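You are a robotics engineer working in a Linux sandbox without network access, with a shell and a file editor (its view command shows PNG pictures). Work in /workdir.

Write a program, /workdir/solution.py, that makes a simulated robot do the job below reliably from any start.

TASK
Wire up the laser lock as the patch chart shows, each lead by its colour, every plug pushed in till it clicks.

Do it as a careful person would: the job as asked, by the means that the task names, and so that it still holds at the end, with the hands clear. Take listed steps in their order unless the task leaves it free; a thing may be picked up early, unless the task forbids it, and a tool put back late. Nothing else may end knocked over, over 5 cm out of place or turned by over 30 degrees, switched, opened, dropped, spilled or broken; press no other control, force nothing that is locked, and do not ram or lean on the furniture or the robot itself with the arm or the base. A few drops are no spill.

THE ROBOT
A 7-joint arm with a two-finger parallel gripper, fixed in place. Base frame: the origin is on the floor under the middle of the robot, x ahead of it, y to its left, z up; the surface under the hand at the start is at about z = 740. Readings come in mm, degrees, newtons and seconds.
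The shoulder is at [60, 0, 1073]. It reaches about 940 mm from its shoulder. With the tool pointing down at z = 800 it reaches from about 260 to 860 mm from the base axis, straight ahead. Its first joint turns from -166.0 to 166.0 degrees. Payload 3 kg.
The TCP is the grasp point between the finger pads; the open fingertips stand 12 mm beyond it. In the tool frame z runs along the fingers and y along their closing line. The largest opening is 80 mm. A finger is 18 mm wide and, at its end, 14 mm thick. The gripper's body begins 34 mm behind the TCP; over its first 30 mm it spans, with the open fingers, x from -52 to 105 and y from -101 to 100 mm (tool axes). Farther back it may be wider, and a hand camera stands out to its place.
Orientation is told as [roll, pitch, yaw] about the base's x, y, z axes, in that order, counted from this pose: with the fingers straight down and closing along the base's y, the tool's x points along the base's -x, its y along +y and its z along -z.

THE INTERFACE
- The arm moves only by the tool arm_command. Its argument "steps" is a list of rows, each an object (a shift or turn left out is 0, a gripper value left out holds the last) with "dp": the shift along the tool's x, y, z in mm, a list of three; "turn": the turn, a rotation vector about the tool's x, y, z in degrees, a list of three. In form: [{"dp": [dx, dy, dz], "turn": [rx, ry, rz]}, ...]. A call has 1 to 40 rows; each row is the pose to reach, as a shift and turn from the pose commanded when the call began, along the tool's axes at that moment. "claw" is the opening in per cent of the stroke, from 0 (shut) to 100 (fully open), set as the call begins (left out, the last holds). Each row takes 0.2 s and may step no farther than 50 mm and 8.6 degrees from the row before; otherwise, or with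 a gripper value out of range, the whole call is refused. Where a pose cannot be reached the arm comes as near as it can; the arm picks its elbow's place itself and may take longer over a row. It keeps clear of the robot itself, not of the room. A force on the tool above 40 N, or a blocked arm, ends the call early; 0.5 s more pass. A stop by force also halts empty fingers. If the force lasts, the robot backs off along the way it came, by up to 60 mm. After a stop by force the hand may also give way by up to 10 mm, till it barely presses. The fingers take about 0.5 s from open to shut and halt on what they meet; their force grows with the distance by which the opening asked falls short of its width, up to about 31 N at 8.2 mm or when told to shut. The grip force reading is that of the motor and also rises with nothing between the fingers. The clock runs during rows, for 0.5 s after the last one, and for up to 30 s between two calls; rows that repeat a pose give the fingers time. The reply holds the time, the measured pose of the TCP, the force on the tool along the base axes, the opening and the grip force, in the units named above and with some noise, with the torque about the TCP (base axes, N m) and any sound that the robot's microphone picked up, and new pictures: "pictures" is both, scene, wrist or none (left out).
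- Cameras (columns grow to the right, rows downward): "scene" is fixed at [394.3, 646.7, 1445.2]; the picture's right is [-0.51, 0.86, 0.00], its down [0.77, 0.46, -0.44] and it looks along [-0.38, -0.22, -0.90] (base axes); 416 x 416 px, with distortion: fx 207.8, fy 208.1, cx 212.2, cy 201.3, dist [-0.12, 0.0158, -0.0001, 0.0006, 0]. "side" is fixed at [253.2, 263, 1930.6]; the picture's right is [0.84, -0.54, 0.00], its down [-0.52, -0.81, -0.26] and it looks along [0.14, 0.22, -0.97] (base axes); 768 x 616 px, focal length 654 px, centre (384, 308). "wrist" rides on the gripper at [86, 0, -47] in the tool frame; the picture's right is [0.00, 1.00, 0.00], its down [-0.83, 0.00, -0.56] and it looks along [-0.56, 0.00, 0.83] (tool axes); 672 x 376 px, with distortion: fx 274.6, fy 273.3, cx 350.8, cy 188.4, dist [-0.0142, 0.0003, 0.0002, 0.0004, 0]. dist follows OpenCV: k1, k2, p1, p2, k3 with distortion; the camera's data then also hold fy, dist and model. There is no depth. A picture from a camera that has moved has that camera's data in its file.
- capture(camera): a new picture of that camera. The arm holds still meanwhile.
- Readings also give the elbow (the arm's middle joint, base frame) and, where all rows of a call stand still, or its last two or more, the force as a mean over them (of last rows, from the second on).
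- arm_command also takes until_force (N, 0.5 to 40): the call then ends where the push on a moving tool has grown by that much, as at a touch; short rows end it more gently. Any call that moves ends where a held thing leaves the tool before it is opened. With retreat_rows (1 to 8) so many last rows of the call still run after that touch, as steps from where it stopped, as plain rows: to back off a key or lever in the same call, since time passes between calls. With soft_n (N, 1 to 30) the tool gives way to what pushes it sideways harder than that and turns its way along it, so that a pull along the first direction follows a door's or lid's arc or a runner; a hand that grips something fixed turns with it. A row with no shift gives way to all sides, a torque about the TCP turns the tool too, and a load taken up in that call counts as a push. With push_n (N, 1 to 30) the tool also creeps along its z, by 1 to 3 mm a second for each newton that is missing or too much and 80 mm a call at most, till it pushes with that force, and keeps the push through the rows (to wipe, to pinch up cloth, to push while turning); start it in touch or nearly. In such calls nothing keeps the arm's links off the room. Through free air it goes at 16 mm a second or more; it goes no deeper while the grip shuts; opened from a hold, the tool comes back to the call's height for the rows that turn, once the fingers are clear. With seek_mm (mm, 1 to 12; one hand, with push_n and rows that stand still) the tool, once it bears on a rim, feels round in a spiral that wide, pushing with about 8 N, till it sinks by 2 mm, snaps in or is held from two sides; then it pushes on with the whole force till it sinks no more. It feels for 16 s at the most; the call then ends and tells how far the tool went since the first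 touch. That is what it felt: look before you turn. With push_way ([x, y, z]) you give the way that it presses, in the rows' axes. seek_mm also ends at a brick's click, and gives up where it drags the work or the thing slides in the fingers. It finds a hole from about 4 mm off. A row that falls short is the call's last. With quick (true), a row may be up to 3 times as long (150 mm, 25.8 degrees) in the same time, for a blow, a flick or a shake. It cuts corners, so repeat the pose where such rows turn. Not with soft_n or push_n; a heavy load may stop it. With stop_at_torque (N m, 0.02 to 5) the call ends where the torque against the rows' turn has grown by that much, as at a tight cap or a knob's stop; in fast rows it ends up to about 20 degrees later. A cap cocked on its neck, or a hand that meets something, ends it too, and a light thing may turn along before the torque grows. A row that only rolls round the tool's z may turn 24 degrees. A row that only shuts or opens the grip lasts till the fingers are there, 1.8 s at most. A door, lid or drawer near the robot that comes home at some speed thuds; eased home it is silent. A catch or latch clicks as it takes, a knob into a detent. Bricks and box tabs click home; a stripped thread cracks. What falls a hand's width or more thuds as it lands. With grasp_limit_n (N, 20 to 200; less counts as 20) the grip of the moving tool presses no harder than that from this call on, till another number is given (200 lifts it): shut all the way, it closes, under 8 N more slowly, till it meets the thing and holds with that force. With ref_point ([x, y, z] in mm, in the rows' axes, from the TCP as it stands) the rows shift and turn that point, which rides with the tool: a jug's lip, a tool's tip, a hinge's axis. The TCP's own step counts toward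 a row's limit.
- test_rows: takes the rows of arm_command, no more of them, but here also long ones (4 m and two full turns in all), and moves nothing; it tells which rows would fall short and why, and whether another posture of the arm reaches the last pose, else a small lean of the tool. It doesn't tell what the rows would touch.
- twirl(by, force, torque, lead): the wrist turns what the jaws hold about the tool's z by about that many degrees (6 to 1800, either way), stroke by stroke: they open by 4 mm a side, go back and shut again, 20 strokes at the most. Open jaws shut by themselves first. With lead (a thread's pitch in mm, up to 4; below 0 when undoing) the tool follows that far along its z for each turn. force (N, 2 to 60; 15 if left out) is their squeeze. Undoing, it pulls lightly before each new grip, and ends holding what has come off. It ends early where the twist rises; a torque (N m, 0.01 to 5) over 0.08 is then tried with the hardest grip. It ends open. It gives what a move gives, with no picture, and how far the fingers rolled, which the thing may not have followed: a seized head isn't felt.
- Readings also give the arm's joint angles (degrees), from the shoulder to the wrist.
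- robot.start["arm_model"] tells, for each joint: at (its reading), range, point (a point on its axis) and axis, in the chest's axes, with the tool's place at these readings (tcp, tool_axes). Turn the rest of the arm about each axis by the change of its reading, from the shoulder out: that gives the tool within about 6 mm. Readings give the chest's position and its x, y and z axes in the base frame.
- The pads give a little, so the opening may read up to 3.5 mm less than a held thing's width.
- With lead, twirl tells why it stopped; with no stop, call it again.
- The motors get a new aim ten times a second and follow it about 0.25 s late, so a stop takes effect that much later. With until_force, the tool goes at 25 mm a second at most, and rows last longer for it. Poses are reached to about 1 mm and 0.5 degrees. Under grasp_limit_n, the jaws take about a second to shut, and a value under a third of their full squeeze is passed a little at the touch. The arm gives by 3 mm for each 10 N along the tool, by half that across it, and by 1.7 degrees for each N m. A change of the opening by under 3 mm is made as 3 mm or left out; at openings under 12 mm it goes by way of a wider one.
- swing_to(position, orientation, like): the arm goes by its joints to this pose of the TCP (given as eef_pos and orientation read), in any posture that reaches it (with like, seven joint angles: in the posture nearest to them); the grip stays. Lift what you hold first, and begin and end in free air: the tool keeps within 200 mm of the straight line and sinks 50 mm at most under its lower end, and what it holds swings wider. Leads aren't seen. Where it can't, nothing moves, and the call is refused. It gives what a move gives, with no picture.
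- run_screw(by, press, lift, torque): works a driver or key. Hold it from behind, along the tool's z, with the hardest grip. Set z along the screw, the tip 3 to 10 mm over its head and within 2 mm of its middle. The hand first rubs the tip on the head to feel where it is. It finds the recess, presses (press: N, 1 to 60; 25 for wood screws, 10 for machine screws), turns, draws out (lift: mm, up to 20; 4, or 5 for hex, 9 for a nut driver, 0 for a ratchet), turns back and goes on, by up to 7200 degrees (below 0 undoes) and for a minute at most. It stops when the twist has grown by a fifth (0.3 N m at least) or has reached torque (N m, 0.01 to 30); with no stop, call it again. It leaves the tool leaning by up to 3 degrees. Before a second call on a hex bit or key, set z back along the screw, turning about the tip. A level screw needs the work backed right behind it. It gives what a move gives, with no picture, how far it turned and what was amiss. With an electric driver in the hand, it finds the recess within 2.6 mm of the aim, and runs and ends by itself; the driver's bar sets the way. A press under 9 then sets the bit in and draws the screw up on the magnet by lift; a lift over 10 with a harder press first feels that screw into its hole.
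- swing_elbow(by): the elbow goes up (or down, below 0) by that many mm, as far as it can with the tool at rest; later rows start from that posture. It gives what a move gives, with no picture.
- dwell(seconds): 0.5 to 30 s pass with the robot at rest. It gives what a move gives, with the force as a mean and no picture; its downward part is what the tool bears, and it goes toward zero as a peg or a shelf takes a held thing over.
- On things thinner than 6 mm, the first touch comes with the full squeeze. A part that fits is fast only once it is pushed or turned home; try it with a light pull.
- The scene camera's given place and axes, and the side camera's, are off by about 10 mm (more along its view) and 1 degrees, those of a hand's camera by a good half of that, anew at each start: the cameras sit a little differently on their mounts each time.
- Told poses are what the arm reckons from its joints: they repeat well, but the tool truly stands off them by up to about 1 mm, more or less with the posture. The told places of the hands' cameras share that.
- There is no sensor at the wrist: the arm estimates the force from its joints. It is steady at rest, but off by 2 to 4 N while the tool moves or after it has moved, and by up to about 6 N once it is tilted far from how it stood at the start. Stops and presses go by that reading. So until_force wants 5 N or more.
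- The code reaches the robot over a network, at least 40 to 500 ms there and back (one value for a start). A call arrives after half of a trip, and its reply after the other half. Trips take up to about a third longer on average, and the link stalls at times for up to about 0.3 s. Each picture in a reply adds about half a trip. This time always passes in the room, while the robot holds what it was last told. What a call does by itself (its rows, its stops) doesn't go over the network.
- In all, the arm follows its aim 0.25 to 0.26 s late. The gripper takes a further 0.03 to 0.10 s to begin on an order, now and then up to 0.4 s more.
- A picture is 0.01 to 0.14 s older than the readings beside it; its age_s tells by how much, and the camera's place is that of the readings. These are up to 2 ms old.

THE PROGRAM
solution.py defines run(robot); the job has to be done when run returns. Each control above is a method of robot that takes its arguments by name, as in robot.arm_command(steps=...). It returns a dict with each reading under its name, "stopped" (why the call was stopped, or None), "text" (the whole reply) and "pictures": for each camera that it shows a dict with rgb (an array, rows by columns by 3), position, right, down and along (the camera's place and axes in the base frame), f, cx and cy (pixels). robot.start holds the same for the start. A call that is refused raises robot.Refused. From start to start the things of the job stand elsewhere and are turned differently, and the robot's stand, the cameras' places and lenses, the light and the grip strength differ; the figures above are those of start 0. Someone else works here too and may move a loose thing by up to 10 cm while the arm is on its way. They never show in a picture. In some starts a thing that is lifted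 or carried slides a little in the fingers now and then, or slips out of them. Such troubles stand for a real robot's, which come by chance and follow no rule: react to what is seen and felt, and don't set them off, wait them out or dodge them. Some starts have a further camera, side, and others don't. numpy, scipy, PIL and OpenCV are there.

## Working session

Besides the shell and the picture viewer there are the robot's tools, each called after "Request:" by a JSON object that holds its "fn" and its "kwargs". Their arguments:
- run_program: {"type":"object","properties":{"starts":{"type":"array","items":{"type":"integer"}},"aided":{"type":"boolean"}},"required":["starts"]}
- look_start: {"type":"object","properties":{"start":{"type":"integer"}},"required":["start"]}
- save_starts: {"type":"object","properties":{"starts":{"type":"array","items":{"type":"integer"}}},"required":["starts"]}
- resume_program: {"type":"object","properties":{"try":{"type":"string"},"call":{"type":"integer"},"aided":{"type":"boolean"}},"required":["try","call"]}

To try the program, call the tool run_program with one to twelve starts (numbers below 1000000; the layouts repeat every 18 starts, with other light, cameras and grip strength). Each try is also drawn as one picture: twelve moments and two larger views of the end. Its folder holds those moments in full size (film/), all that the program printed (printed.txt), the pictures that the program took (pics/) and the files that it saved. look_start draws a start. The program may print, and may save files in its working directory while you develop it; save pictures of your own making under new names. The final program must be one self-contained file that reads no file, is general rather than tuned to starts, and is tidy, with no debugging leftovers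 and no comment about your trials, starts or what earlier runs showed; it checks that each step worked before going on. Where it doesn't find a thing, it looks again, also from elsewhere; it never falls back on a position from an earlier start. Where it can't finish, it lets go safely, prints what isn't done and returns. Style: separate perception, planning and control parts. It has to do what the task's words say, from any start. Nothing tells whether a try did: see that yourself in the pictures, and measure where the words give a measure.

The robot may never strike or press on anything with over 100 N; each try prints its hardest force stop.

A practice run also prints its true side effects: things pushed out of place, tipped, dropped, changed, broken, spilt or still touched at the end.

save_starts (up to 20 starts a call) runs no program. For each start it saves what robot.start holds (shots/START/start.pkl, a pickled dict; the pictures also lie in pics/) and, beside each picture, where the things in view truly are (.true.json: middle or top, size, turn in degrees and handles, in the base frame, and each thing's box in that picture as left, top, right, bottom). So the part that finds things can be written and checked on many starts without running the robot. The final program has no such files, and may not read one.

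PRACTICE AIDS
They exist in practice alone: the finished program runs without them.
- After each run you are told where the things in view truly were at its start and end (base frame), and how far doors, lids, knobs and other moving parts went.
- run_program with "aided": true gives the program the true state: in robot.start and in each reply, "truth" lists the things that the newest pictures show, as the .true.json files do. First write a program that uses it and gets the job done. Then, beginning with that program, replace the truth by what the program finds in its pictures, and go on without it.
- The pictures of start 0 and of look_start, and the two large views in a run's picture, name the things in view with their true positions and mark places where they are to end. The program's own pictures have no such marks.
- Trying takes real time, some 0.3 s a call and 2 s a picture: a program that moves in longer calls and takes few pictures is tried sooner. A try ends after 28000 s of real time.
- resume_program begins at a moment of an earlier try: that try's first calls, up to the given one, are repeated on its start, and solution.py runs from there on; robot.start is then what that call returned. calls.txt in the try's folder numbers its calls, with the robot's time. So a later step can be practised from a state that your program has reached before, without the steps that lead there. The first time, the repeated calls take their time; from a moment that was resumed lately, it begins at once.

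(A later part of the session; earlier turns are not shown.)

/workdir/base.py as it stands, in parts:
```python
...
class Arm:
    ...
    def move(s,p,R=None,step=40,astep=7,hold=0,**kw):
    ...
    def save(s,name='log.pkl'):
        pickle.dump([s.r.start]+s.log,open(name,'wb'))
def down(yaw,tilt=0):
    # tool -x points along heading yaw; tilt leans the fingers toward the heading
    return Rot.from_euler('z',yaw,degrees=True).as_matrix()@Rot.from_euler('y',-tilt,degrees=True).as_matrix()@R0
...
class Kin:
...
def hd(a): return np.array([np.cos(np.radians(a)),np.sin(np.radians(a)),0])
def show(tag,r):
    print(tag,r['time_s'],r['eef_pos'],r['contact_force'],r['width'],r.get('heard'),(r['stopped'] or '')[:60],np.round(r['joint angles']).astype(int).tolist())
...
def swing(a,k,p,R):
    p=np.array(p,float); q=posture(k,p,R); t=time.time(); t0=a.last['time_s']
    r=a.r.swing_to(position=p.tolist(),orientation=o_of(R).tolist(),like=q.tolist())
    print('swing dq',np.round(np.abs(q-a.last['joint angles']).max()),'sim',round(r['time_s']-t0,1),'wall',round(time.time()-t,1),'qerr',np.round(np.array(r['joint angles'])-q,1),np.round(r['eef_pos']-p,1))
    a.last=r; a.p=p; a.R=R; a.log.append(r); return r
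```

View /workdir/v/a.png

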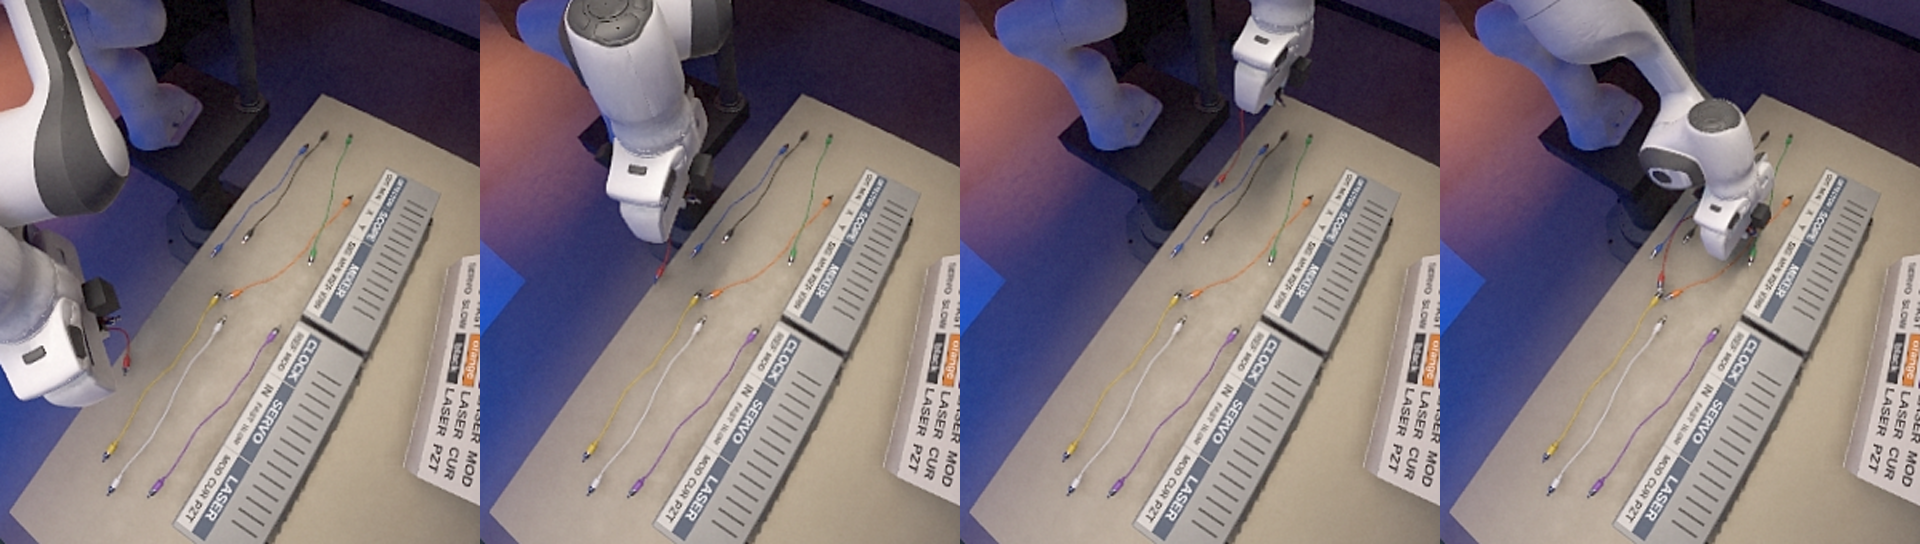

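Request:
{"fn": "save_starts", "kwargs": {"starts": [18,36,54,72,19,20,21,22,23,24,25,26,27,28,29,30,31,32,33,34]}}

```text
shots/18: start.pkl, pics/000_scene.true.json, pics/000_wrist.true.json, pics/000_side.true.json
shots/36: start.pkl, pics/000_scene.true.json, pics/000_wrist.true.json, pics/000_side.true.json
shots/54: start.pkl, pics/000_scene.true.json, pics/000_wrist.true.json, pics/000_side.true.json
shots/72: start.pkl, pics/000_scene.true.json, pics/000_wrist.true.json, pics/000_side.true.json
shots/19: start.pkl, pics/000_scene.true.json, pics/000_wrist.true.json, pics/000_side.true.json
shots/20: start.pkl, pics/000_scene.true.json, pics/000_wrist.true.json, pics/000_side.true.json
shots/21: start.pkl, pics/000_scene.true.json, pics/000_wrist.true.json, pics/000_side.true.json
shots/22: start.pkl, pics/000_scene.true.json, pics/000_wrist.true.json, pics/000_side.true.json
shots/23: start.pkl, pics/000_scene.true.json, pics/000_wrist.true.json, pics/000_side.true.json
shots/24: start.pkl, pics/000_scene.true.json, pics/000_wrist.true.json, pics/000_side.true.json
shots/25: start.pkl, pics/000_scene.true.json, pics/000_wrist.true.json, pics/000_side.true.json
shots/26: start.pkl, pics/000_scene.true.json, pics/000_wrist.true.json, pics/000_side.true.json
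shots/27: start.pkl, pics/000_scene.true.json, pics/000_wrist.true.json, pics/000_side.true.json
shots/28: start.pkl, pics/000_scene.true.json, pics/000_wrist.true.json, pics/000_side.true.json
shots/29: start.pkl, pics/000_scene.true.json, pics/000_wrist.true.json, pics/000_side.true.json
shots/30: start.pkl, pics/000_scene.true.json, pics/000_wrist.true.json, pics/000_side.true.json
shots/31: start.pkl, pics/000_scene.true.json, pics/000_wrist.true.json, pics/000_side.true.json
shots/32: start.pkl, pics/000_scene.true.json, pics/000_wrist.true.json, pics/000_side.true.json
shots/33: start.pkl, pics/000_scene.true.json, pics/000_wrist.true.json, pics/000_side.true.json
shots/34: start.pkl, pics/000_scene.true.json, pics/000_wrist.true.json, pics/000_side.true.json
```

```bash
cd /workdir; python3 -c "
import pickle,json
for i in (0,18,36,54,72,1,19,4,22):
    s=pickle.load(open(f'shots/{i}/start.pkl','rb'))
    T=json.load(open(f'shots/{i}/pics/000_scene.true.json'))['things']
    w=s['pictures']['wrist']
    print(i,s['eef_pos'],list(s['pictures']),s['pictures']['scene']['position'],s['pictures']['scene']['f'],w['f'],w['cx'],T[1]['centre'],int(w['rgb'].mean()*100))
import os
print([i for i in range(80) if os.path.exists(f'shots/{i}') and not os.path.exists(f'shots/{i}/pics/000_side.png')])
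"
```

```text
0 [14.9, 522.1, 1107.3] ['scene', 'wrist', 'side'] [ 394.3  646.7 1445.2] 207.8 274.6 350.8 [346.0, 382.0, 746.0] 7295
18 [156.2, 352.0, 1034.3] ['scene', 'wrist', 'side'] [  52.4  645.7 1444.6] 258.8 274.6 350.8 [346.0, 382.0, 746.0] 6861
36 [450.2, 122.1, 1031.0] ['scene', 'wrist', 'side'] [  56.   646.1 1445.5] 205.5 274.6 350.8 [346.0, 382.0, 746.0] 8203
54 [177.1, 457.6, 1045.1] ['scene', 'wrist', 'side'] [ 397.1  641.3 1286.9] 213.0 274.6 350.8 [346.0, 382.0, 746.0] 7364
72 [478.1, 82.7, 1083.9] ['scene', 'wrist', 'side'] [  54.3  642.7 1446.4] 220.9 274.6 350.8 [346.0, 382.0, 746.0] 6031
1 [414.7, 93.2, 1045.3] ['scene', 'wrist', 'side'] [ 219.3  495.5 1444.5] 226.3 274.6 350.8 [280.0, 388.0, 746.0] 7005
19 [184.9, 486.5, 1122.7] ['scene', 'wrist', 'side'] [  51.8  647.6 1444. ] 231.8 274.6 350.8 [280.0, 388.0, 746.0] 7988
4 [249.6, -310.8, 1043.3] ['scene', 'wrist', 'side'] [ 401.5 -500.3 1283.8] 188.2 274.6 350.8 [363.0, -317.0, 746.0] 7804
22 [312.3, -371.5, 1077.9] ['scene', 'wrist', 'side'] [ 403.2  490.  1448. ] 261.4 274.6 350.8 [363.0, -317.0, 746.0] 5246
[]
```

```bash
cd /workdir; cat base.py > solution.py; cat >> solution.py <<'EOF'
T=25; Z=755.6
def cap(a,*cams):
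    for c in cams: a.log.append(a.r.capture(camera=c))
def reds(r): return [(t['centre'],t.get('yaw'),t.get('tilt')) for t in r.get('truth',[]) if t['name']=='red plug']
def path(a,pts,n=3):
    for p,y,t in pts:
        p0=a.p.copy(); R0_=a.R; R=down(y,t); rv=Rot.from_matrix(R0_.T@R).as_rotvec()
        for i in range(1,n+1):
            r=a.move(p0+(np.array(p)-p0)*i/n,R0_@Rot.from_rotvec(rv*i/n).as_matrix(),step=20,pictures='scene')
            far=[x for x in reds(r) if np.linalg.norm(np.array(x[0])-a.p)>50]
            print(np.round(a.p).astype(int).tolist(),far,r.get('heard') or '')
def grab(a,k,c,yaw):
    g=np.array([*c[:2],Z])-8.5*hd(yaw)
    swing(a,k,g+[0,0,70],down(yaw,T))
    a.move(g+[0,0,15],claw=35); a.move(g,step=5); show('grip',a.move(g,claw=0,hold=2))
    a.move(g+[0,0,30])
def ins(a,x):
    pre=np.array([x,604.6-38.5,779.5+Z-746.2+0.5])
    a.move(pre+[0,0,30],down(90,T)); a.move(pre,hold=1)
    show('push',a.move(pre+[0,22,0],step=2,until_force=22))
    a.move(a.p,claw=28,hold=2); r=a.move(a.p+[0,-10,60],pictures='scene'); print(reds(r))
def run(robot):
    t0=time.time()
    a=Arm(robot); k=Kin(robot.start); v={15:0,156:1,450:2,177:3}[round(a.p[0])]
    if v<3: grab(a,k,(346,382),184)
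    else: grab(a,k,(698,399),2)
    if v==0:
        path(a,[([150,420,820],150,15),([-49,480,820],90,15),([-49,560,820],90,25)]); ins(a,-48.85)
    if v==1:
        path(a,[([400,420,950],170,15),([100,450,950],120,10),([-49,480,950],90,10),([-49,560,820],90,25)]); ins(a,-48.85)
    if v==2:
        path(a,[([500,430,1120],170,15),([150,470,1120],180,15),([150,470,1120],180,15),([150,470,1060],180,15),([-49,530,830],90,15)],4); ins(a,-48.85)
    if v==3:
        path(a,[([600,440,900],40,15),([350,480,900],90,10),([137,500,880],90,10),([137,560,820],90,25)],4); ins(a,137.1)
    swing(a,k,[200,470,970],down(90,-30)); cap(a,'wrist')
    far=[x for x in reds(a.log[-1]) if x[0][2]<760]; print(far)
    print('wall',time.time()-t0)
    a.save()
EOF
```

```text
(no output)
```

Request:
{"fn": "run_program", "kwargs": {"starts": [0,18,36,54], "aided": true}}

```text
start 0: the program ran to its end; ended at 39 s after 21 calls; force stops 0; side effects: none; picture: runs/008_start0/film.png
truly, at the start (base frame, mm): red coaxial lead middle [522.0, 391.0, 743.0]; red plug middle [346.0, 382.0, 746.0], turned -86.0 degrees; red plug middle [698.0, 399.0, 746.0], turned 92.0 degrees; yellow coaxial lead middle [520.0, 430.0, 743.0]; yellow plug middle [344.0, 431.0, 746.0], turned 90.0 degrees; yellow plug middle [696.0, 431.0, 746.0], turned -89.0 degrees; green coaxial lead middle [-16.0, 516.0, 744.0]; green plug middle [-188.0, 478.0, 746.0], turned -78.0 degrees; green plug middle [157.0, 551.0, 746.0], turned 103.0 degrees; white coaxial lead middle [561.0, 474.0, 743.0]; white plug middle [384.0, 470.0, 746.0], turned -89.0 degrees; white plug middle [737.0, 475.0, 746.0], turned 90.0 degrees; blue coaxial lead middle [81.0, 381.0, 743.0]; blue plug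 middle [-95.0, 392.0, 746.0], turned -93.0 degrees; blue plug middle [257.0, 368.0, 746.0], turned 85.0 degrees; purple coaxial lead middle [518.0, 558.0, 743.0]
truly, at the end (base frame, mm): red coaxial lead middle [52.0, 465.0, 756.0]; red plug middle [-49.0, 591.0, 780.0], turned 178.0 degrees; red plug middle [208.0, 393.0, 747.0], turned 75.0 degrees; yellow coaxial lead middle [520.0, 430.0, 743.0]; yellow plug middle [344.0, 431.0, 746.0], turned 90.0 degrees; yellow plug middle [696.0, 431.0, 746.0], turned -89.0 degrees; green coaxial lead middle [-16.0, 516.0, 744.0]; green plug middle [-188.0, 478.0, 746.0], turned -78.0 degrees; green plug middle [157.0, 551.0, 746.0], turned 103.0 degrees; white coaxial lead middle [561.0, 474.0, 743.0]; white plug middle [384.0, 470.0, 746.0], turned -89.0 degrees; white plug middle [737.0, 475.0, 746.0], turned 90.0 degrees; blue coaxial lead middle [80.0, 379.0, 743.0]; blue plug middle [-96.0, 392.0, 747.0], turned -76.0 degrees; blue plug middle [257.0, 373.0, 747.0], turned -84.0 degrees; purple coaxial lead middle [518.0, 558.0, 743.0]
swing dq 237.0 sim 6.4 wall 6.1 qerr [-1.8  0.5  1.8 -0.2 -1.1  0.3  0.8] [ 0.5 -0.1 -0.2]
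grip 10.9 [354.5, 382.8, 755.3] [1.8, 2.9, 0.1] 12.2 None  [26, 34, 21, 125, 7, 42, -144]
[286, 395, 797] [([626.0, 397.0, 747.0], 92.0, 90)] 
[218, 408, 809] [([553.0, 395.0, 747.0], 92.0, 90)] 
[150, 420, 820] [([479.0, 393.0, 747.0], 91.0, 90)] 
[84, 440, 820] [([400.0, 388.0, 747.0], 93.0, 90)] 
[17, 460, 820] [([316.0, 387.0, 747.0], 94.0, 90)] 
[-49, 480, 820] [([226.0, 395.0, 747.0], 94.0, 90)] 
[-49, 507, 820] [([226.0, 399.0, 747.0], 90.0, 90)] 
[-49, 533, 820] [([225.0, 398.0, 747.0], 89.0, 90)] 
[-49, 560, 820] [([219.0, 399.0, 747.0], 79.0, 90)] 
push 32.2 [-48.7, 582.9, 788.6] [2.7, -15.7, 2.7] 12.2 snap  [114, 35, -7, 129, 28, -8, -10]
[([-49.0, 591.0, 780.0], 178.0, 90), ([208.0, 393.0, 747.0], 75.0, 90)]
swing dq 84.0 sim 3.3 wall 2.6 qerr [-1.7 -0.   1.8  0.  -0.5 -0.   0.5] [-0.1  0.  -0.3]
[([208.0, 393.0, 747.0], 75.0, 90)]
wall 67.36968350410461

start 18: the program ran to its end; ended at 36 s after 24 calls; force stops 1, the hardest at 40 N; side effects: none; picture: runs/008_start18/film.png
truly, at the start (base frame, mm): red coaxial lead middle [522.0, 391.0, 743.0]; red plug middle [346.0, 382.0, 746.0], turned -86.0 degrees; red plug middle [698.0, 399.0, 746.0], turned 92.0 degrees; yellow coaxial lead middle [520.0, 430.0, 743.0]; yellow plug middle [344.0, 431.0, 746.0], turned 90.0 degrees; yellow plug middle [696.0, 431.0, 746.0], turned -89.0 degrees; green coaxial lead middle [-16.0, 516.0, 744.0]; green plug middle [-188.0, 478.0, 746.0], turned -78.0 degrees; green plug middle [157.0, 551.0, 746.0], turned 103.0 degrees; white coaxial lead middle [561.0, 474.0, 743.0]; white plug middle [384.0, 470.0, 746.0], turned -89.0 degrees; white plug middle [737.0, 475.0, 746.0], turned 90.0 degrees; blue coaxial lead middle [81.0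, 381.0, 743.0]; blue plug middle [-95.0, 392.0, 746.0], turned -93.0 degrees; blue plug middle [257.0, 368.0, 746.0], turned 85.0 degrees; purple coaxial lead middle [518.0, 558.0, 743.0]
truly, at the end (base frame, mm): red coaxial lead middle [34.0, 453.0, 755.0]; red plug middle [-49.0, 591.0, 780.0], turned 180.0 degrees; red plug middle [185.0, 391.0, 747.0], turned 88.0 degrees; yellow coaxial lead middle [520.0, 430.0, 743.0]; yellow plug middle [344.0, 431.0, 746.0], turned 90.0 degrees; yellow plug middle [696.0, 431.0, 746.0], turned -89.0 degrees; green coaxial lead middle [-16.0, 516.0, 744.0]; green plug middle [-188.0, 478.0, 746.0], turned -78.0 degrees; green plug middle [157.0, 551.0, 746.0], turned 103.0 degrees; white coaxial lead middle [561.0, 474.0, 743.0]; white plug middle [384.0, 470.0, 746.0], turned -89.0 degrees; white plug middle [737.0, 475.0, 746.0], turned 90.0 degrees; blue coaxial lead middle [80.0, 375.0, 743.0]; blue plug middle [257.0, 369.0, 747.0], turned -75.0 degrees; purple coaxial lead middle [518.0, 558.0, 743.0]; purple plug middle [342.0, 575.0, 746.0], turned 84.0 degrees
swing dq 220.0 sim 5.9 wall 4.4 qerr [-0.5  0.1  0.5 -0.1 -0.4  0.3  0.3] [-0.2  0.   0.6]
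grip 9.7 [354.2, 382.5, 756.1] [-0.7, -0.8, 0.0] 11.5 None  [27, 34, 20, 125, 8, 42, -145]
[370, 395, 840] [([697.0, 398.0, 747.0], 93.0, 90)] 
[385, 408, 895] [([688.0, 400.0, 747.0], 88.0, 90)] 
[400, 420, 950] [([672.0, 400.0, 750.0], 143.0, 68)] 
[300, 430, 950] [([565.0, 398.0, 750.0], 128.0, 68)] 
[200, 440, 950] [([455.0, 394.0, 750.0], 122.0, 68)] 
[100, 450, 950] [([341.0, 386.0, 750.0], 115.0, 68)] 
[50, 460, 950] [([284.0, 384.0, 750.0], 111.0, 68)] 
[1, 470, 950] [([225.0, 383.0, 750.0], 107.0, 68)] 
[-49, 480, 950] [([162.0, 386.0, 750.0], 104.0, 68)] 
[-49, 507, 907] [([193.0, 386.0, 747.0], 88.0, 85)] 
[-49, 533, 863] [([183.0, 388.0, 747.0], 84.0, 90)] 
[-49, 560, 820] [([184.0, 389.0, 747.0], 87.0, 90)] 
push 31.8 [-48.6, 582.5, 789.2] [5.2, -15.9, 1.2] 11.5 snap  [69, 38, 25, 119, -92, 14, 85]
[([-49.0, 591.0, 780.0], 180.0, 90), ([185.0, 391.0, 747.0], 88.0, 90)]
swing dq 84.0 sim 1.6 wall 1.4 qerr [-13.4  11.8  29.2  11.2 -58.4 -56.5  68.1] [-166.3  122.4 -114.4]
[([185.0, 391.0, 747.0], 88.0, 90)]
wall 64.3949089050293

start 36: the program ran to its end; ended at 48 s after 32 calls; force stops 0; side effects: none; picture: runs/008_start36/film.png
truly, at the start (base frame, mm): red coaxial lead middle [522.0, 391.0, 743.0]; red plug middle [346.0, 382.0, 746.0], turned -86.0 degrees; red plug middle [698.0, 399.0, 746.0], turned 92.0 degrees; yellow coaxial lead middle [520.0, 430.0, 743.0]; yellow plug middle [344.0, 431.0, 746.0], turned 90.0 degrees; yellow plug middle [696.0, 431.0, 746.0], turned -89.0 degrees; green coaxial lead middle [-16.0, 516.0, 744.0]; green plug middle [-188.0, 478.0, 746.0], turned -78.0 degrees; green plug middle [157.0, 551.0, 746.0], turned 103.0 degrees; white coaxial lead middle [561.0, 474.0, 743.0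]; white plug middle [384.0, 470.0, 746.0], turned -89.0 degrees; white plug middle [737.0, 475.0, 746.0], turned 90.0 degrees; blue coaxial lead middle [81.0, 381.0, 743.0]; blue plug middle [-95.0, 392.0, 746.0], turned -93.0 degrees; blue plug middle [257.0, 368.0, 746.0], turned 85.0 degrees; purple coaxial lead middle [518.0, 558.0, 743.0]
truly, at the end (base frame, mm): red coaxial lead middle [69.0, 513.0, 751.0]; red plug middle [-49.0, 591.0, 780.0], turned 178.0 degrees; red plug middle [235.0, 532.0, 747.0], turned 110.0 degrees; yellow coaxial lead middle [520.0, 431.0, 743.0]; yellow plug middle [344.0, 430.0, 747.0], turned 22.0 degrees; yellow plug middle [696.0, 431.0, 747.0], turned -77.0 degrees; green coaxial lead middle [-16.0, 515.0, 744.0]; green plug middle [-188.0, 478.0, 747.0], turned -78.0 degrees; green plug middle [156.0, 557.0, 747.0], turned 105.0 degrees; white coaxial lead middle [561.0, 474.0, 743.0]; white plug middle [384.0, 470.0, 746.0], turned -89.0 degrees; white plug middle [737.0, 475.0, 746.0], turned 90.0 degrees; blue coaxial lead middle [81.0, 381.0, 743.0]; blue plug middle [-95.0, 392.0, 746.0], turned -93.0 degrees; blue plug middle [257.0, 368.0, 746.0], turned 85.0 degrees; purple coaxial lead middle [518.0, 558.0, 743.0]
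swing dq 162.0 sim 4.6 wall 3.9 qerr [-2.9  0.7  2.9 -0.3 -1.8  0.2  1.1] [0.3 0.6 0.4]
grip 9.1 [354.3, 382.2, 755.3] [0.3, 0.9, 1.6] 12.2 None  [26, 34, 20, 125, 7, 42, -145]
[391, 394, 869] [([704.0, 398.0, 747.0], 92.0, 90)] 
[427, 406, 953] [([696.0, 398.0, 750.0], 167.0, 73)] 
[464, 418, 1036] [([521.0, 407.0, 754.0], 174.0, 57)] 
[500, 430, 1120] [([561.0, 441.0, 803.0], 174.0, 3)] 
[412, 440, 1120] [([457.0, 416.0, 802.0], 171.0, 5)] 
[325, 450, 1120] [([380.0, 462.0, 802.0], 178.0, 2)] 
[238, 460, 1120] [([278.0, 445.0, 800.0], 177.0, 5)] 
[150, 470, 1120] [([205.0, 483.0, 801.0], -178.0, 2)] 
[150, 470, 1120] [([190.0, 466.0, 800.0], 180.0, 4)] 
[150, 470, 1120] [([203.0, 468.0, 801.0], -180.0, 2)] 
[150, 470, 1120] [([203.0, 472.0, 801.0], -179.0, 2)] 
[150, 470, 1120] [([203.0, 472.0, 801.0], -179.0, 2)] 
[150, 470, 1105] [([203.0, 470.0, 786.0], -180.0, 2)] 
[150, 470, 1090] [([204.0, 472.0, 771.0], -179.0, 1)] 
[150, 470, 1075] [([205.0, 471.0, 763.0], -180.0, 10)] 
[150, 470, 1060] [([213.0, 471.0, 760.0], -180.0, 31)] 
[100, 485, 1002] [([219.0, 461.0, 753.0], -155.0, 60)] 
[50, 500, 945] [([255.0, 534.0, 747.0], 123.0, 90)] 
[1, 515, 888] [([253.0, 532.0, 747.0], 118.0, 90)] 
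[-49, 530, 830] [([231.0, 527.0, 747.0], 108.0, 90)] 
push 42.3 [-48.5, 582.8, 788.6] [1.2, -13.3, 0.5] 12.2 snap  [110, 35, -15, 127, -42, -7, 52]
[([-49.0, 591.0, 780.0], 178.0, 90), ([235.0, 532.0, 747.0], 110.0, 90)]
swing dq 83.0 sim 2.8 wall 2.6 qerr [-1.6 -0.2  1.8  0.3 -0.4 -0.4  0.3] [-0.1 -0.3  0.1]
[([235.0, 532.0, 747.0], 110.0, 90)]
wall 96.02020287513733

start 54: the program ran to its end; ended at 38 s after 28 calls; force stops 0; side effects: none; picture: runs/008_start54/film.png
truly, at the start (base frame, mm): red coaxial lead middle [522.0, 391.0, 743.0]; red plug middle [346.0, 382.0, 746.0], turned -86.0 degrees; red plug middle [698.0, 399.0, 746.0], turned 92.0 degrees; yellow coaxial lead middle [520.0, 430.0, 743.0]; yellow plug middle [344.0, 431.0, 746.0], turned 90.0 degrees; yellow plug middle [696.0, 431.0, 746.0], turned -89.0 degrees; green coaxial lead middle [-16.0, 516.0, 744.0]; green plug middle [-188.0, 478.0, 746.0], turned -78.0 degrees; green plug middle [157.0, 551.0, 746.0], turned 103.0 degrees; white coaxial lead middle [561.0, 473.0, 743.0]; white plug middle [385.0, 470.0, 746.0], turned -89.0 degrees; white plug middle [737.0, 475.0, 746.0], turned 90.0 degrees; blue coaxial lead middle [81.0, 381.0, 743.0]; blue plug middle [-95.0, 392.0, 746.0], turned -93.0 degrees; blue plug middle [257.0, 368.0, 746.0], turned 85.0 degrees; purple coaxial lead middle [518.0, 558.0, 743.0]
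truly, at the end (base frame, mm): red coaxial lead middle [158.0, 421.0, 755.0]; red plug middle [175.0, 303.0, 663.0], turned -79.0 degrees; red plug middle [138.0, 591.0, 780.0], turned -174.0 degrees; yellow coaxial lead middle [520.0, 431.0, 743.0]; yellow plug middle [344.0, 431.0, 746.0], turned 90.0 degrees; yellow plug middle [696.0, 435.0, 746.0], turned -86.0 degrees; green coaxial lead middle [-16.0, 516.0, 744.0]; green plug middle [-188.0, 478.0, 746.0], turned -78.0 degrees; green plug middle [157.0, 551.0, 746.0], turned 103.0 degrees; white coaxial lead middle [561.0, 473.0, 743.0]; white plug middle [385.0, 470.0, 746.0], turned -89.0 degrees; white plug middle [737.0, 475.0, 746.0], turned 90.0 degrees; blue coaxial lead middle [81.0, 379.0, 743.0]; blue plug middle [-95.0, 390.0, 747.0], turned -54.0 degrees; blue plug middle [257.0, 368.0, 747.0], turned -25.0 degrees; purple coaxial lead middle [518.0, 558.0, 743.0]
swing dq 59.0 sim 2.5 wall 2.2 qerr [ 0.1 -0.  -0.1 -0.   1.2 -0.1 -1. ] [ 0.6 -0.8  0.5]
grip 6.7 [689.7, 398.7, 755.5] [-0.6, 2.1, -0.2] 12.4 None  [49, 57, -18, 91, -1, 14, 41]
[667, 409, 814] [([339.0, 381.0, 747.0], -90.0, 90)] 
[645, 419, 843] [([333.0, 378.0, 747.0], -96.0, 90)] 
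[622, 430, 871] [([329.0, 376.0, 747.0], -99.0, 90)] 
[600, 440, 900] [([326.0, 379.0, 747.0], -88.0, 90)] 
[538, 450, 900] [([305.0, 366.0, 747.0], -107.0, 90)] 
[475, 460, 900] [([294.0, 361.0, 746.0], -130.0, 90)] 
[412, 470, 900] [([293.0, 360.0, 746.0], -131.0, 90)] 
[350, 480, 900] [([293.0, 359.0, 746.0], -134.0, 90)] 
[297, 485, 895] [([292.0, 357.0, 746.0], -140.0, 90)] 
[244, 490, 890] [([291.0, 356.0, 746.0], -143.0, 90)] 
[190, 495, 885] [([278.0, 356.0, 747.0], -65.0, 90)] 
[137, 500, 880] [([278.0, 357.0, 746.0], -63.0, 90)] 
[137, 515, 865] [([282.0, 355.0, 747.0], -64.0, 90)] 
[137, 530, 850] [([300.0, 336.0, 747.0], -73.0, 90)] 
[137, 545, 835] [([310.0, 330.0, 747.0], -88.0, 90)] 
[137, 560, 820] [([234.0, 310.0, 673.0], -67.0, 21)] 
push 32.2 [137.8, 582.5, 789.2] [0.6, -13.4, 2.6] 12.2 snap  [74, 34, 4, 130, -24, -9, 10]
[([175.0, 303.0, 663.0], -79.0, 6), ([138.0, 591.0, 780.0], -174.0, 89)]
swing dq 85.0 sim 2.9 wall 2.6 qerr [-3.7 -0.4  3.8  0.2 -0.7 -0.   0.4] [ 0.3 -0.5  0.8]
[([175.0, 303.0, 663.0], -79.0, 6)]
wall 76.57942199707031
```

```bash
cd /workdir; ls runs; for d in runs/0{07,08,09,10}*; do echo $d; grep -v swing $d/printed.txt | cut -c1-110; done
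```

```text
002_start0
003_start0
004_start0
005_start0
006_start0
008_start0
008_start18
008_start36
008_start54
runs/007*
runs/008_start0
grip 10.9 [354.5, 382.8, 755.3] [1.8, 2.9, 0.1] 12.2 None  [26, 34, 21, 125, 7, 42, -144]
[286, 395, 797] [([626.0, 397.0, 747.0], 92.0, 90)] 
[218, 408, 809] [([553.0, 395.0, 747.0], 92.0, 90)] 
[150, 420, 820] [([479.0, 393.0, 747.0], 91.0, 90)] 
[84, 440, 820] [([400.0, 388.0, 747.0], 93.0, 90)] 
[17, 460, 820] [([316.0, 387.0, 747.0], 94.0, 90)] 
[-49, 480, 820] [([226.0, 395.0, 747.0], 94.0, 90)] 
[-49, 507, 820] [([226.0, 399.0, 747.0], 90.0, 90)] 
[-49, 533, 820] [([225.0, 398.0, 747.0], 89.0, 90)] 
[-49, 560, 820] [([219.0, 399.0, 747.0], 79.0, 90)] 
push 32.2 [-48.7, 582.9, 788.6] [2.7, -15.7, 2.7] 12.2 snap  [114, 35, -7, 129, 28, -8, -10]
[([-49.0, 591.0, 780.0], 178.0, 90), ([208.0, 393.0, 747.0], 75.0, 90)]
[([208.0, 393.0, 747.0], 75.0, 90)]
wall 67.36968350410461
runs/008_start18
grip 9.7 [354.2, 382.5, 756.1] [-0.7, -0.8, 0.0] 11.5 None  [27, 34, 20, 125, 8, 42, -145]
[370, 395, 840] [([697.0, 398.0, 747.0], 93.0, 90)] 
[385, 408, 895] [([688.0, 400.0, 747.0], 88.0, 90)] 
[400, 420, 950] [([672.0, 400.0, 750.0], 143.0, 68)] 
[300, 430, 950] [([565.0, 398.0, 750.0], 128.0, 68)] 
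[200, 440, 950] [([455.0, 394.0, 750.0], 122.0, 68)] 
[100, 450, 950] [([341.0, 386.0, 750.0], 115.0, 68)] 
[50, 460, 950] [([284.0, 384.0, 750.0], 111.0, 68)] 
[1, 470, 950] [([225.0, 383.0, 750.0], 107.0, 68)] 
[-49, 480, 950] [([162.0, 386.0, 750.0], 104.0, 68)] 
[-49, 507, 907] [([193.0, 386.0, 747.0], 88.0, 85)] 
[-49, 533, 863] [([183.0, 388.0, 747.0], 84.0, 90)] 
[-49, 560, 820] [([184.0, 389.0, 747.0], 87.0, 90)] 
push 31.8 [-48.6, 582.5, 789.2] [5.2, -15.9, 1.2] 11.5 snap  [69, 38, 25, 119, -92, 14, 85]
[([-49.0, 591.0, 780.0], 180.0, 90), ([185.0, 391.0, 747.0], 88.0, 90)]
[([185.0, 391.0, 747.0], 88.0, 90)]
wall 64.3949089050293
runs/008_start36
grip 9.1 [354.3, 382.2, 755.3] [0.3, 0.9, 1.6] 12.2 None  [26, 34, 20, 125, 7, 42, -145]
[391, 394, 869] [([704.0, 398.0, 747.0], 92.0, 90)] 
[427, 406, 953] [([696.0, 398.0, 750.0], 167.0, 73)] 
[464, 418, 1036] [([521.0, 407.0, 754.0], 174.0, 57)] 
[500, 430, 1120] [([561.0, 441.0, 803.0], 174.0, 3)] 
[412, 440, 1120] [([457.0, 416.0, 802.0], 171.0, 5)] 
[325, 450, 1120] [([380.0, 462.0, 802.0], 178.0, 2)] 
[238, 460, 1120] [([278.0, 445.0, 800.0], 177.0, 5)] 
[150, 470, 1120] [([205.0, 483.0, 801.0], -178.0, 2)] 
[150, 470, 1120] [([190.0, 466.0, 800.0], 180.0, 4)] 
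[150, 470, 1120] [([203.0, 468.0, 801.0], -180.0, 2)] 
[150, 470, 1120] [([203.0, 472.0, 801.0], -179.0, 2)] 
[150, 470, 1120] [([203.0, 472.0, 801.0], -179.0, 2)] 
[150, 470, 1105] [([203.0, 470.0, 786.0], -180.0, 2)] 
[150, 470, 1090] [([204.0, 472.0, 771.0], -179.0, 1)] 
[150, 470, 1075] [([205.0, 471.0, 763.0], -180.0, 10)] 
[150, 470, 1060] [([213.0, 471.0, 760.0], -180.0, 31)] 
[100, 485, 1002] [([219.0, 461.0, 753.0], -155.0, 60)] 
[50, 500, 945] [([255.0, 534.0, 747.0], 123.0, 90)] 
[1, 515, 888] [([253.0, 532.0, 747.0], 118.0, 90)] 
[-49, 530, 830] [([231.0, 527.0, 747.0], 108.0, 90)] 
push 42.3 [-48.5, 582.8, 788.6] [1.2, -13.3, 0.5] 12.2 snap  [110, 35, -15, 127, -42, -7, 52]
[([-49.0, 591.0, 780.0], 178.0, 90), ([235.0, 532.0, 747.0], 110.0, 90)]
[([235.0, 532.0, 747.0], 110.0, 90)]
wall 96.02020287513733
runs/008_start54
grip 6.7 [689.7, 398.7, 755.5] [-0.6, 2.1, -0.2] 12.4 None  [49, 57, -18, 91, -1, 14, 41]
[667, 409, 814] [([339.0, 381.0, 747.0], -90.0, 90)] 
[645, 419, 843] [([333.0, 378.0, 747.0], -96.0, 90)] 
[622, 430, 871] [([329.0, 376.0, 747.0], -99.0, 90)] 
[600, 440, 900] [([326.0, 379.0, 747.0], -88.0, 90)] 
[538, 450, 900] [([305.0, 366.0, 747.0], -107.0, 90)] 
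[475, 460, 900] [([294.0, 361.0, 746.0], -130.0, 90)] 
[412, 470, 900] [([293.0, 360.0, 746.0], -131.0, 90)] 
[350, 480, 900] [([293.0, 359.0, 746.0], -134.0, 90)] 
[297, 485, 895] [([292.0, 357.0, 746.0], -140.0, 90)] 
[244, 490, 890] [([291.0, 356.0, 746.0], -143.0, 90)] 
[190, 495, 885] [([278.0, 356.0, 747.0], -65.0, 90)] 
[137, 500, 880] [([278.0, 357.0, 746.0], -63.0, 90)] 
[137, 515, 865] [([282.0, 355.0, 747.0], -64.0, 90)] 
[137, 530, 850] [([300.0, 336.0, 747.0], -73.0, 90)] 
[137, 545, 835] [([310.0, 330.0, 747.0], -88.0, 90)] 
[137, 560, 820] [([234.0, 310.0, 673.0], -67.0, 21)] 
push 32.2 [137.8, 582.5, 789.2] [0.6, -13.4, 2.6] 12.2 snap  [74, 34, 4, 130, -24, -9, 10]
[([175.0, 303.0, 663.0], -79.0, 6), ([138.0, 591.0, 780.0], -174.0, 89)]
[([175.0, 303.0, 663.0], -79.0, 6)]
wall 76.57942199707031
runs/009*
runs/010*grep: runs/007*/printed.txt: No such file or directory
grep: runs/009*/printed.txt: No such file or directory
grep: runs/010*/printed.txt: No such file or directory
```

```bash
cd /workdir && ls && cat common.py kin.py geo.py
```

```text
base.py
common.py
corr0.npy
frames.pkl
geo.py
kin.py
mont.py
pics
runs
shots
solution.py
start0
t1.py
t2.py
t3.py
t4.py
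t5.py
t6.py
v
vw.py
import numpy as np, pickle, time
from scipy.spatial.transform import Rotation as Rot
R0=np.diag([-1.,1.,-1.])
def R_of(o): return Rot.from_euler('xyz',o,degrees=True).as_matrix()@R0
def o_of(R): return Rot.from_matrix(R@R0.T).as_euler('xyz',degrees=True)
class Arm:
    def __init__(s,robot):
        s.r=robot; s.last=robot.start
        s.p=np.array(robot.start['eef_pos'],float); s.R=R_of(robot.start['orientation'])
        s.log=[]; s.verbose=False
    def move(s,p,R=None,step=40,astep=7,hold=0,**kw):
        R=s.R if R is None else R
        p=np.array(p,float)
        dp=s.R.T@(p-s.p); rv=Rot.from_matrix(s.R.T@R).as_rotvec(degrees=True)
        n=int(max(1,np.ceil(np.linalg.norm(dp)/step),np.ceil(np.linalg.norm(rv)/astep)))
        rows=[{'dp':(dp*(i+1)/n).tolist(),'turn':(rv*(i+1)/n).tolist()} for i in range(n)]
        rows+= [rows[-1]]*hold
        t=time.time()
        r=s.r.arm_command(steps=rows,**kw)
        s.last=r; s.log.append(r)
        if r['stopped']:
            s.p=np.array(r['eef_pos'],float); s.R=R_of(r['orientation'])
        else:
            s.p=p; s.R=R
        if s.verbose: print('move',np.round(p,1),np.round(o_of(R),1),kw,'wall %.1f'%(time.time()-t))
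        if s.verbose: print('   ',r['text'].split('joint angles')[0].replace('\n',' | '), r['stopped'])
        return r
    def save(s,name='log.pkl'):
        pickle.dump([s.r.start]+s.log,open(name,'wb'))
def down(yaw,tilt=0):
    # tool -x points along heading yaw; tilt leans the fingers toward the heading
    return Rot.from_euler('z',yaw,degrees=True).as_matrix()@Rot.from_euler('y',-tilt,degrees=True).as_matrix()@R0
def rolled(yaw,tilt,roll):
    return Rot.from_euler('z',yaw,degrees=True).as_matrix()@Rot.from_euler('y',-tilt,degrees=True).as_matrix()@Rot.from_euler('x',roll,degrees=True).as_matrix()@R0
import numpy as np
from scipy.spatial.transform import Rotation as Rot
def rot(a,t):
    K=np.array([[0,-a[2],a[1]],[a[2],0,-a[0]],[-a[1],a[0],0]])
    return np.eye(3)+np.sin(t)*K+(1-np.cos(t))*K@K
class Kin:
    def __init__(s,start):
        m=start['arm_model']; s.at=np.array(m['at']); s.rng=np.array(m['range']); ch=np.array(start['chest position'])
        s.pt=np.array(m['point'])+ch; s.ax=np.array(m['axis']); s.ax/=np.linalg.norm(s.ax,axis=1,keepdims=True)
        s.tcp=np.array(m['tcp'])+ch; u,_,v=np.linalg.svd(np.array(m['tool_axes']).T); s.Rt=u@v
    def fk(s,q):
        R=np.eye(3); t=np.zeros(3); P=[];A=[]
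        for i in range(7):
            P.append(R@s.pt[i]+t); A.append(R@s.ax[i])
            r=rot(s.ax[i],np.radians(q[i]-s.at[i])); t=t+R@(s.pt[i]-r@s.pt[i]); R=R@r
        p=R@s.tcp+t; P=np.array(P);A=np.array(A)
        J=np.vstack([np.cross(A,p-P).T/1000,A.T])
        return p,R@s.Rt,J,P
    def step(s,q,p,R,it=20,W=np.ones(7)):
        q=np.array(q,float)
        for _ in range(it):
            p0,R0,J,_=s.fk(q)
            e=np.r_[(p-p0)/1000,Rot.from_matrix(R@R0.T).as_rotvec()]
            if np.abs(e).max()<1e-5: break
            q+=np.degrees(W*(J.T@np.linalg.solve(J*W@J.T+1e-5*np.eye(6),e)))
        return q
    def line(s,q,p,R,n=20,W=np.ones(7)):
        p0,R0,_,_=s.fk(q); rv=Rot.from_matrix(R0.T@R).as_rotvec()
        for i in range(1,n+1):
            q=s.step(q,p0+(p-p0)*i/n,R0@Rot.from_rotvec(rv*i/n).as_matrix(),W=W)
        return q
import pickle, numpy as np, cv2
from scipy.spatial.transform import Rotation as Rot
from scipy.optimize import least_squares
from common import *
np.set_printoptions(precision=2,suppress=True,linewidth=200)
class Cam:
    def __init__(s,pic,corr=np.zeros(6)):
        s.rgb=pic['rgb']; R=np.array([pic['right'],pic['down'],pic['along']]).T
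        u,_,vt=np.linalg.svd(R); R=u@vt
        s.C=np.array(pic['position'])+R@corr[:3]; s.R=R@Rot.from_rotvec(corr[3:],degrees=True).as_matrix()
        s.K=np.array([[pic['f'],0,pic['cx']],[0,pic.get('fy',pic['f']),pic['cy']],[0,0,1]]); s.d=np.array(pic.get('dist',np.zeros(5)),float)
    def proj(s,P):
        q=(np.asarray(P,float)-s.C)@s.R; x=q[...,0]/q[...,2]; y=q[...,1]/q[...,2]
        k1,k2,p1,p2,k3=s.d; r2=x*x+y*y; g=1+r2*(k1+r2*(k2+r2*k3))
        return np.stack([s.K[0,0]*(x*g+2*p1*x*y+p2*(r2+2*x*x))+s.K[0,2], s.K[1,1]*(y*g+p1*(r2+2*y*y)+2*p2*x*y)+s.K[1,2]],-1)
    def ray(s,uv):
        n=cv2.undistortPoints(np.asarray(uv,float).reshape(-1,1,2),s.K,s.d).reshape(-1,2)
        d=np.c_[n,np.ones(len(n))]@s.R.T
        return d/np.linalg.norm(d,axis=1,keepdims=True)
    def rect(s,o,ex,ey,w,h,res):
        X,Y=np.meshgrid(np.arange(int(w/res))*res,np.arange(int(h/res))*res)
        P=np.asarray(o)+X[...,None]*np.asarray(ex)+Y[...,None]*np.asarray(ey)
        uv=s.proj(P).astype(np.float32)
        uv[((P-s.C)@s.R[:,2])<1]=-10
        return cv2.remap(s.rgb,uv[...,0],uv[...,1],cv2.INTER_CUBIC)
def tri(obs):
    A=np.zeros((3,3)); b=np.zeros(3)
    for c,uv in obs:
        d=c.ray(uv)[0]; M=np.eye(3)-np.outer(d,d); A+=M; b+=M@c.C
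    return np.linalg.solve(A,b)
```

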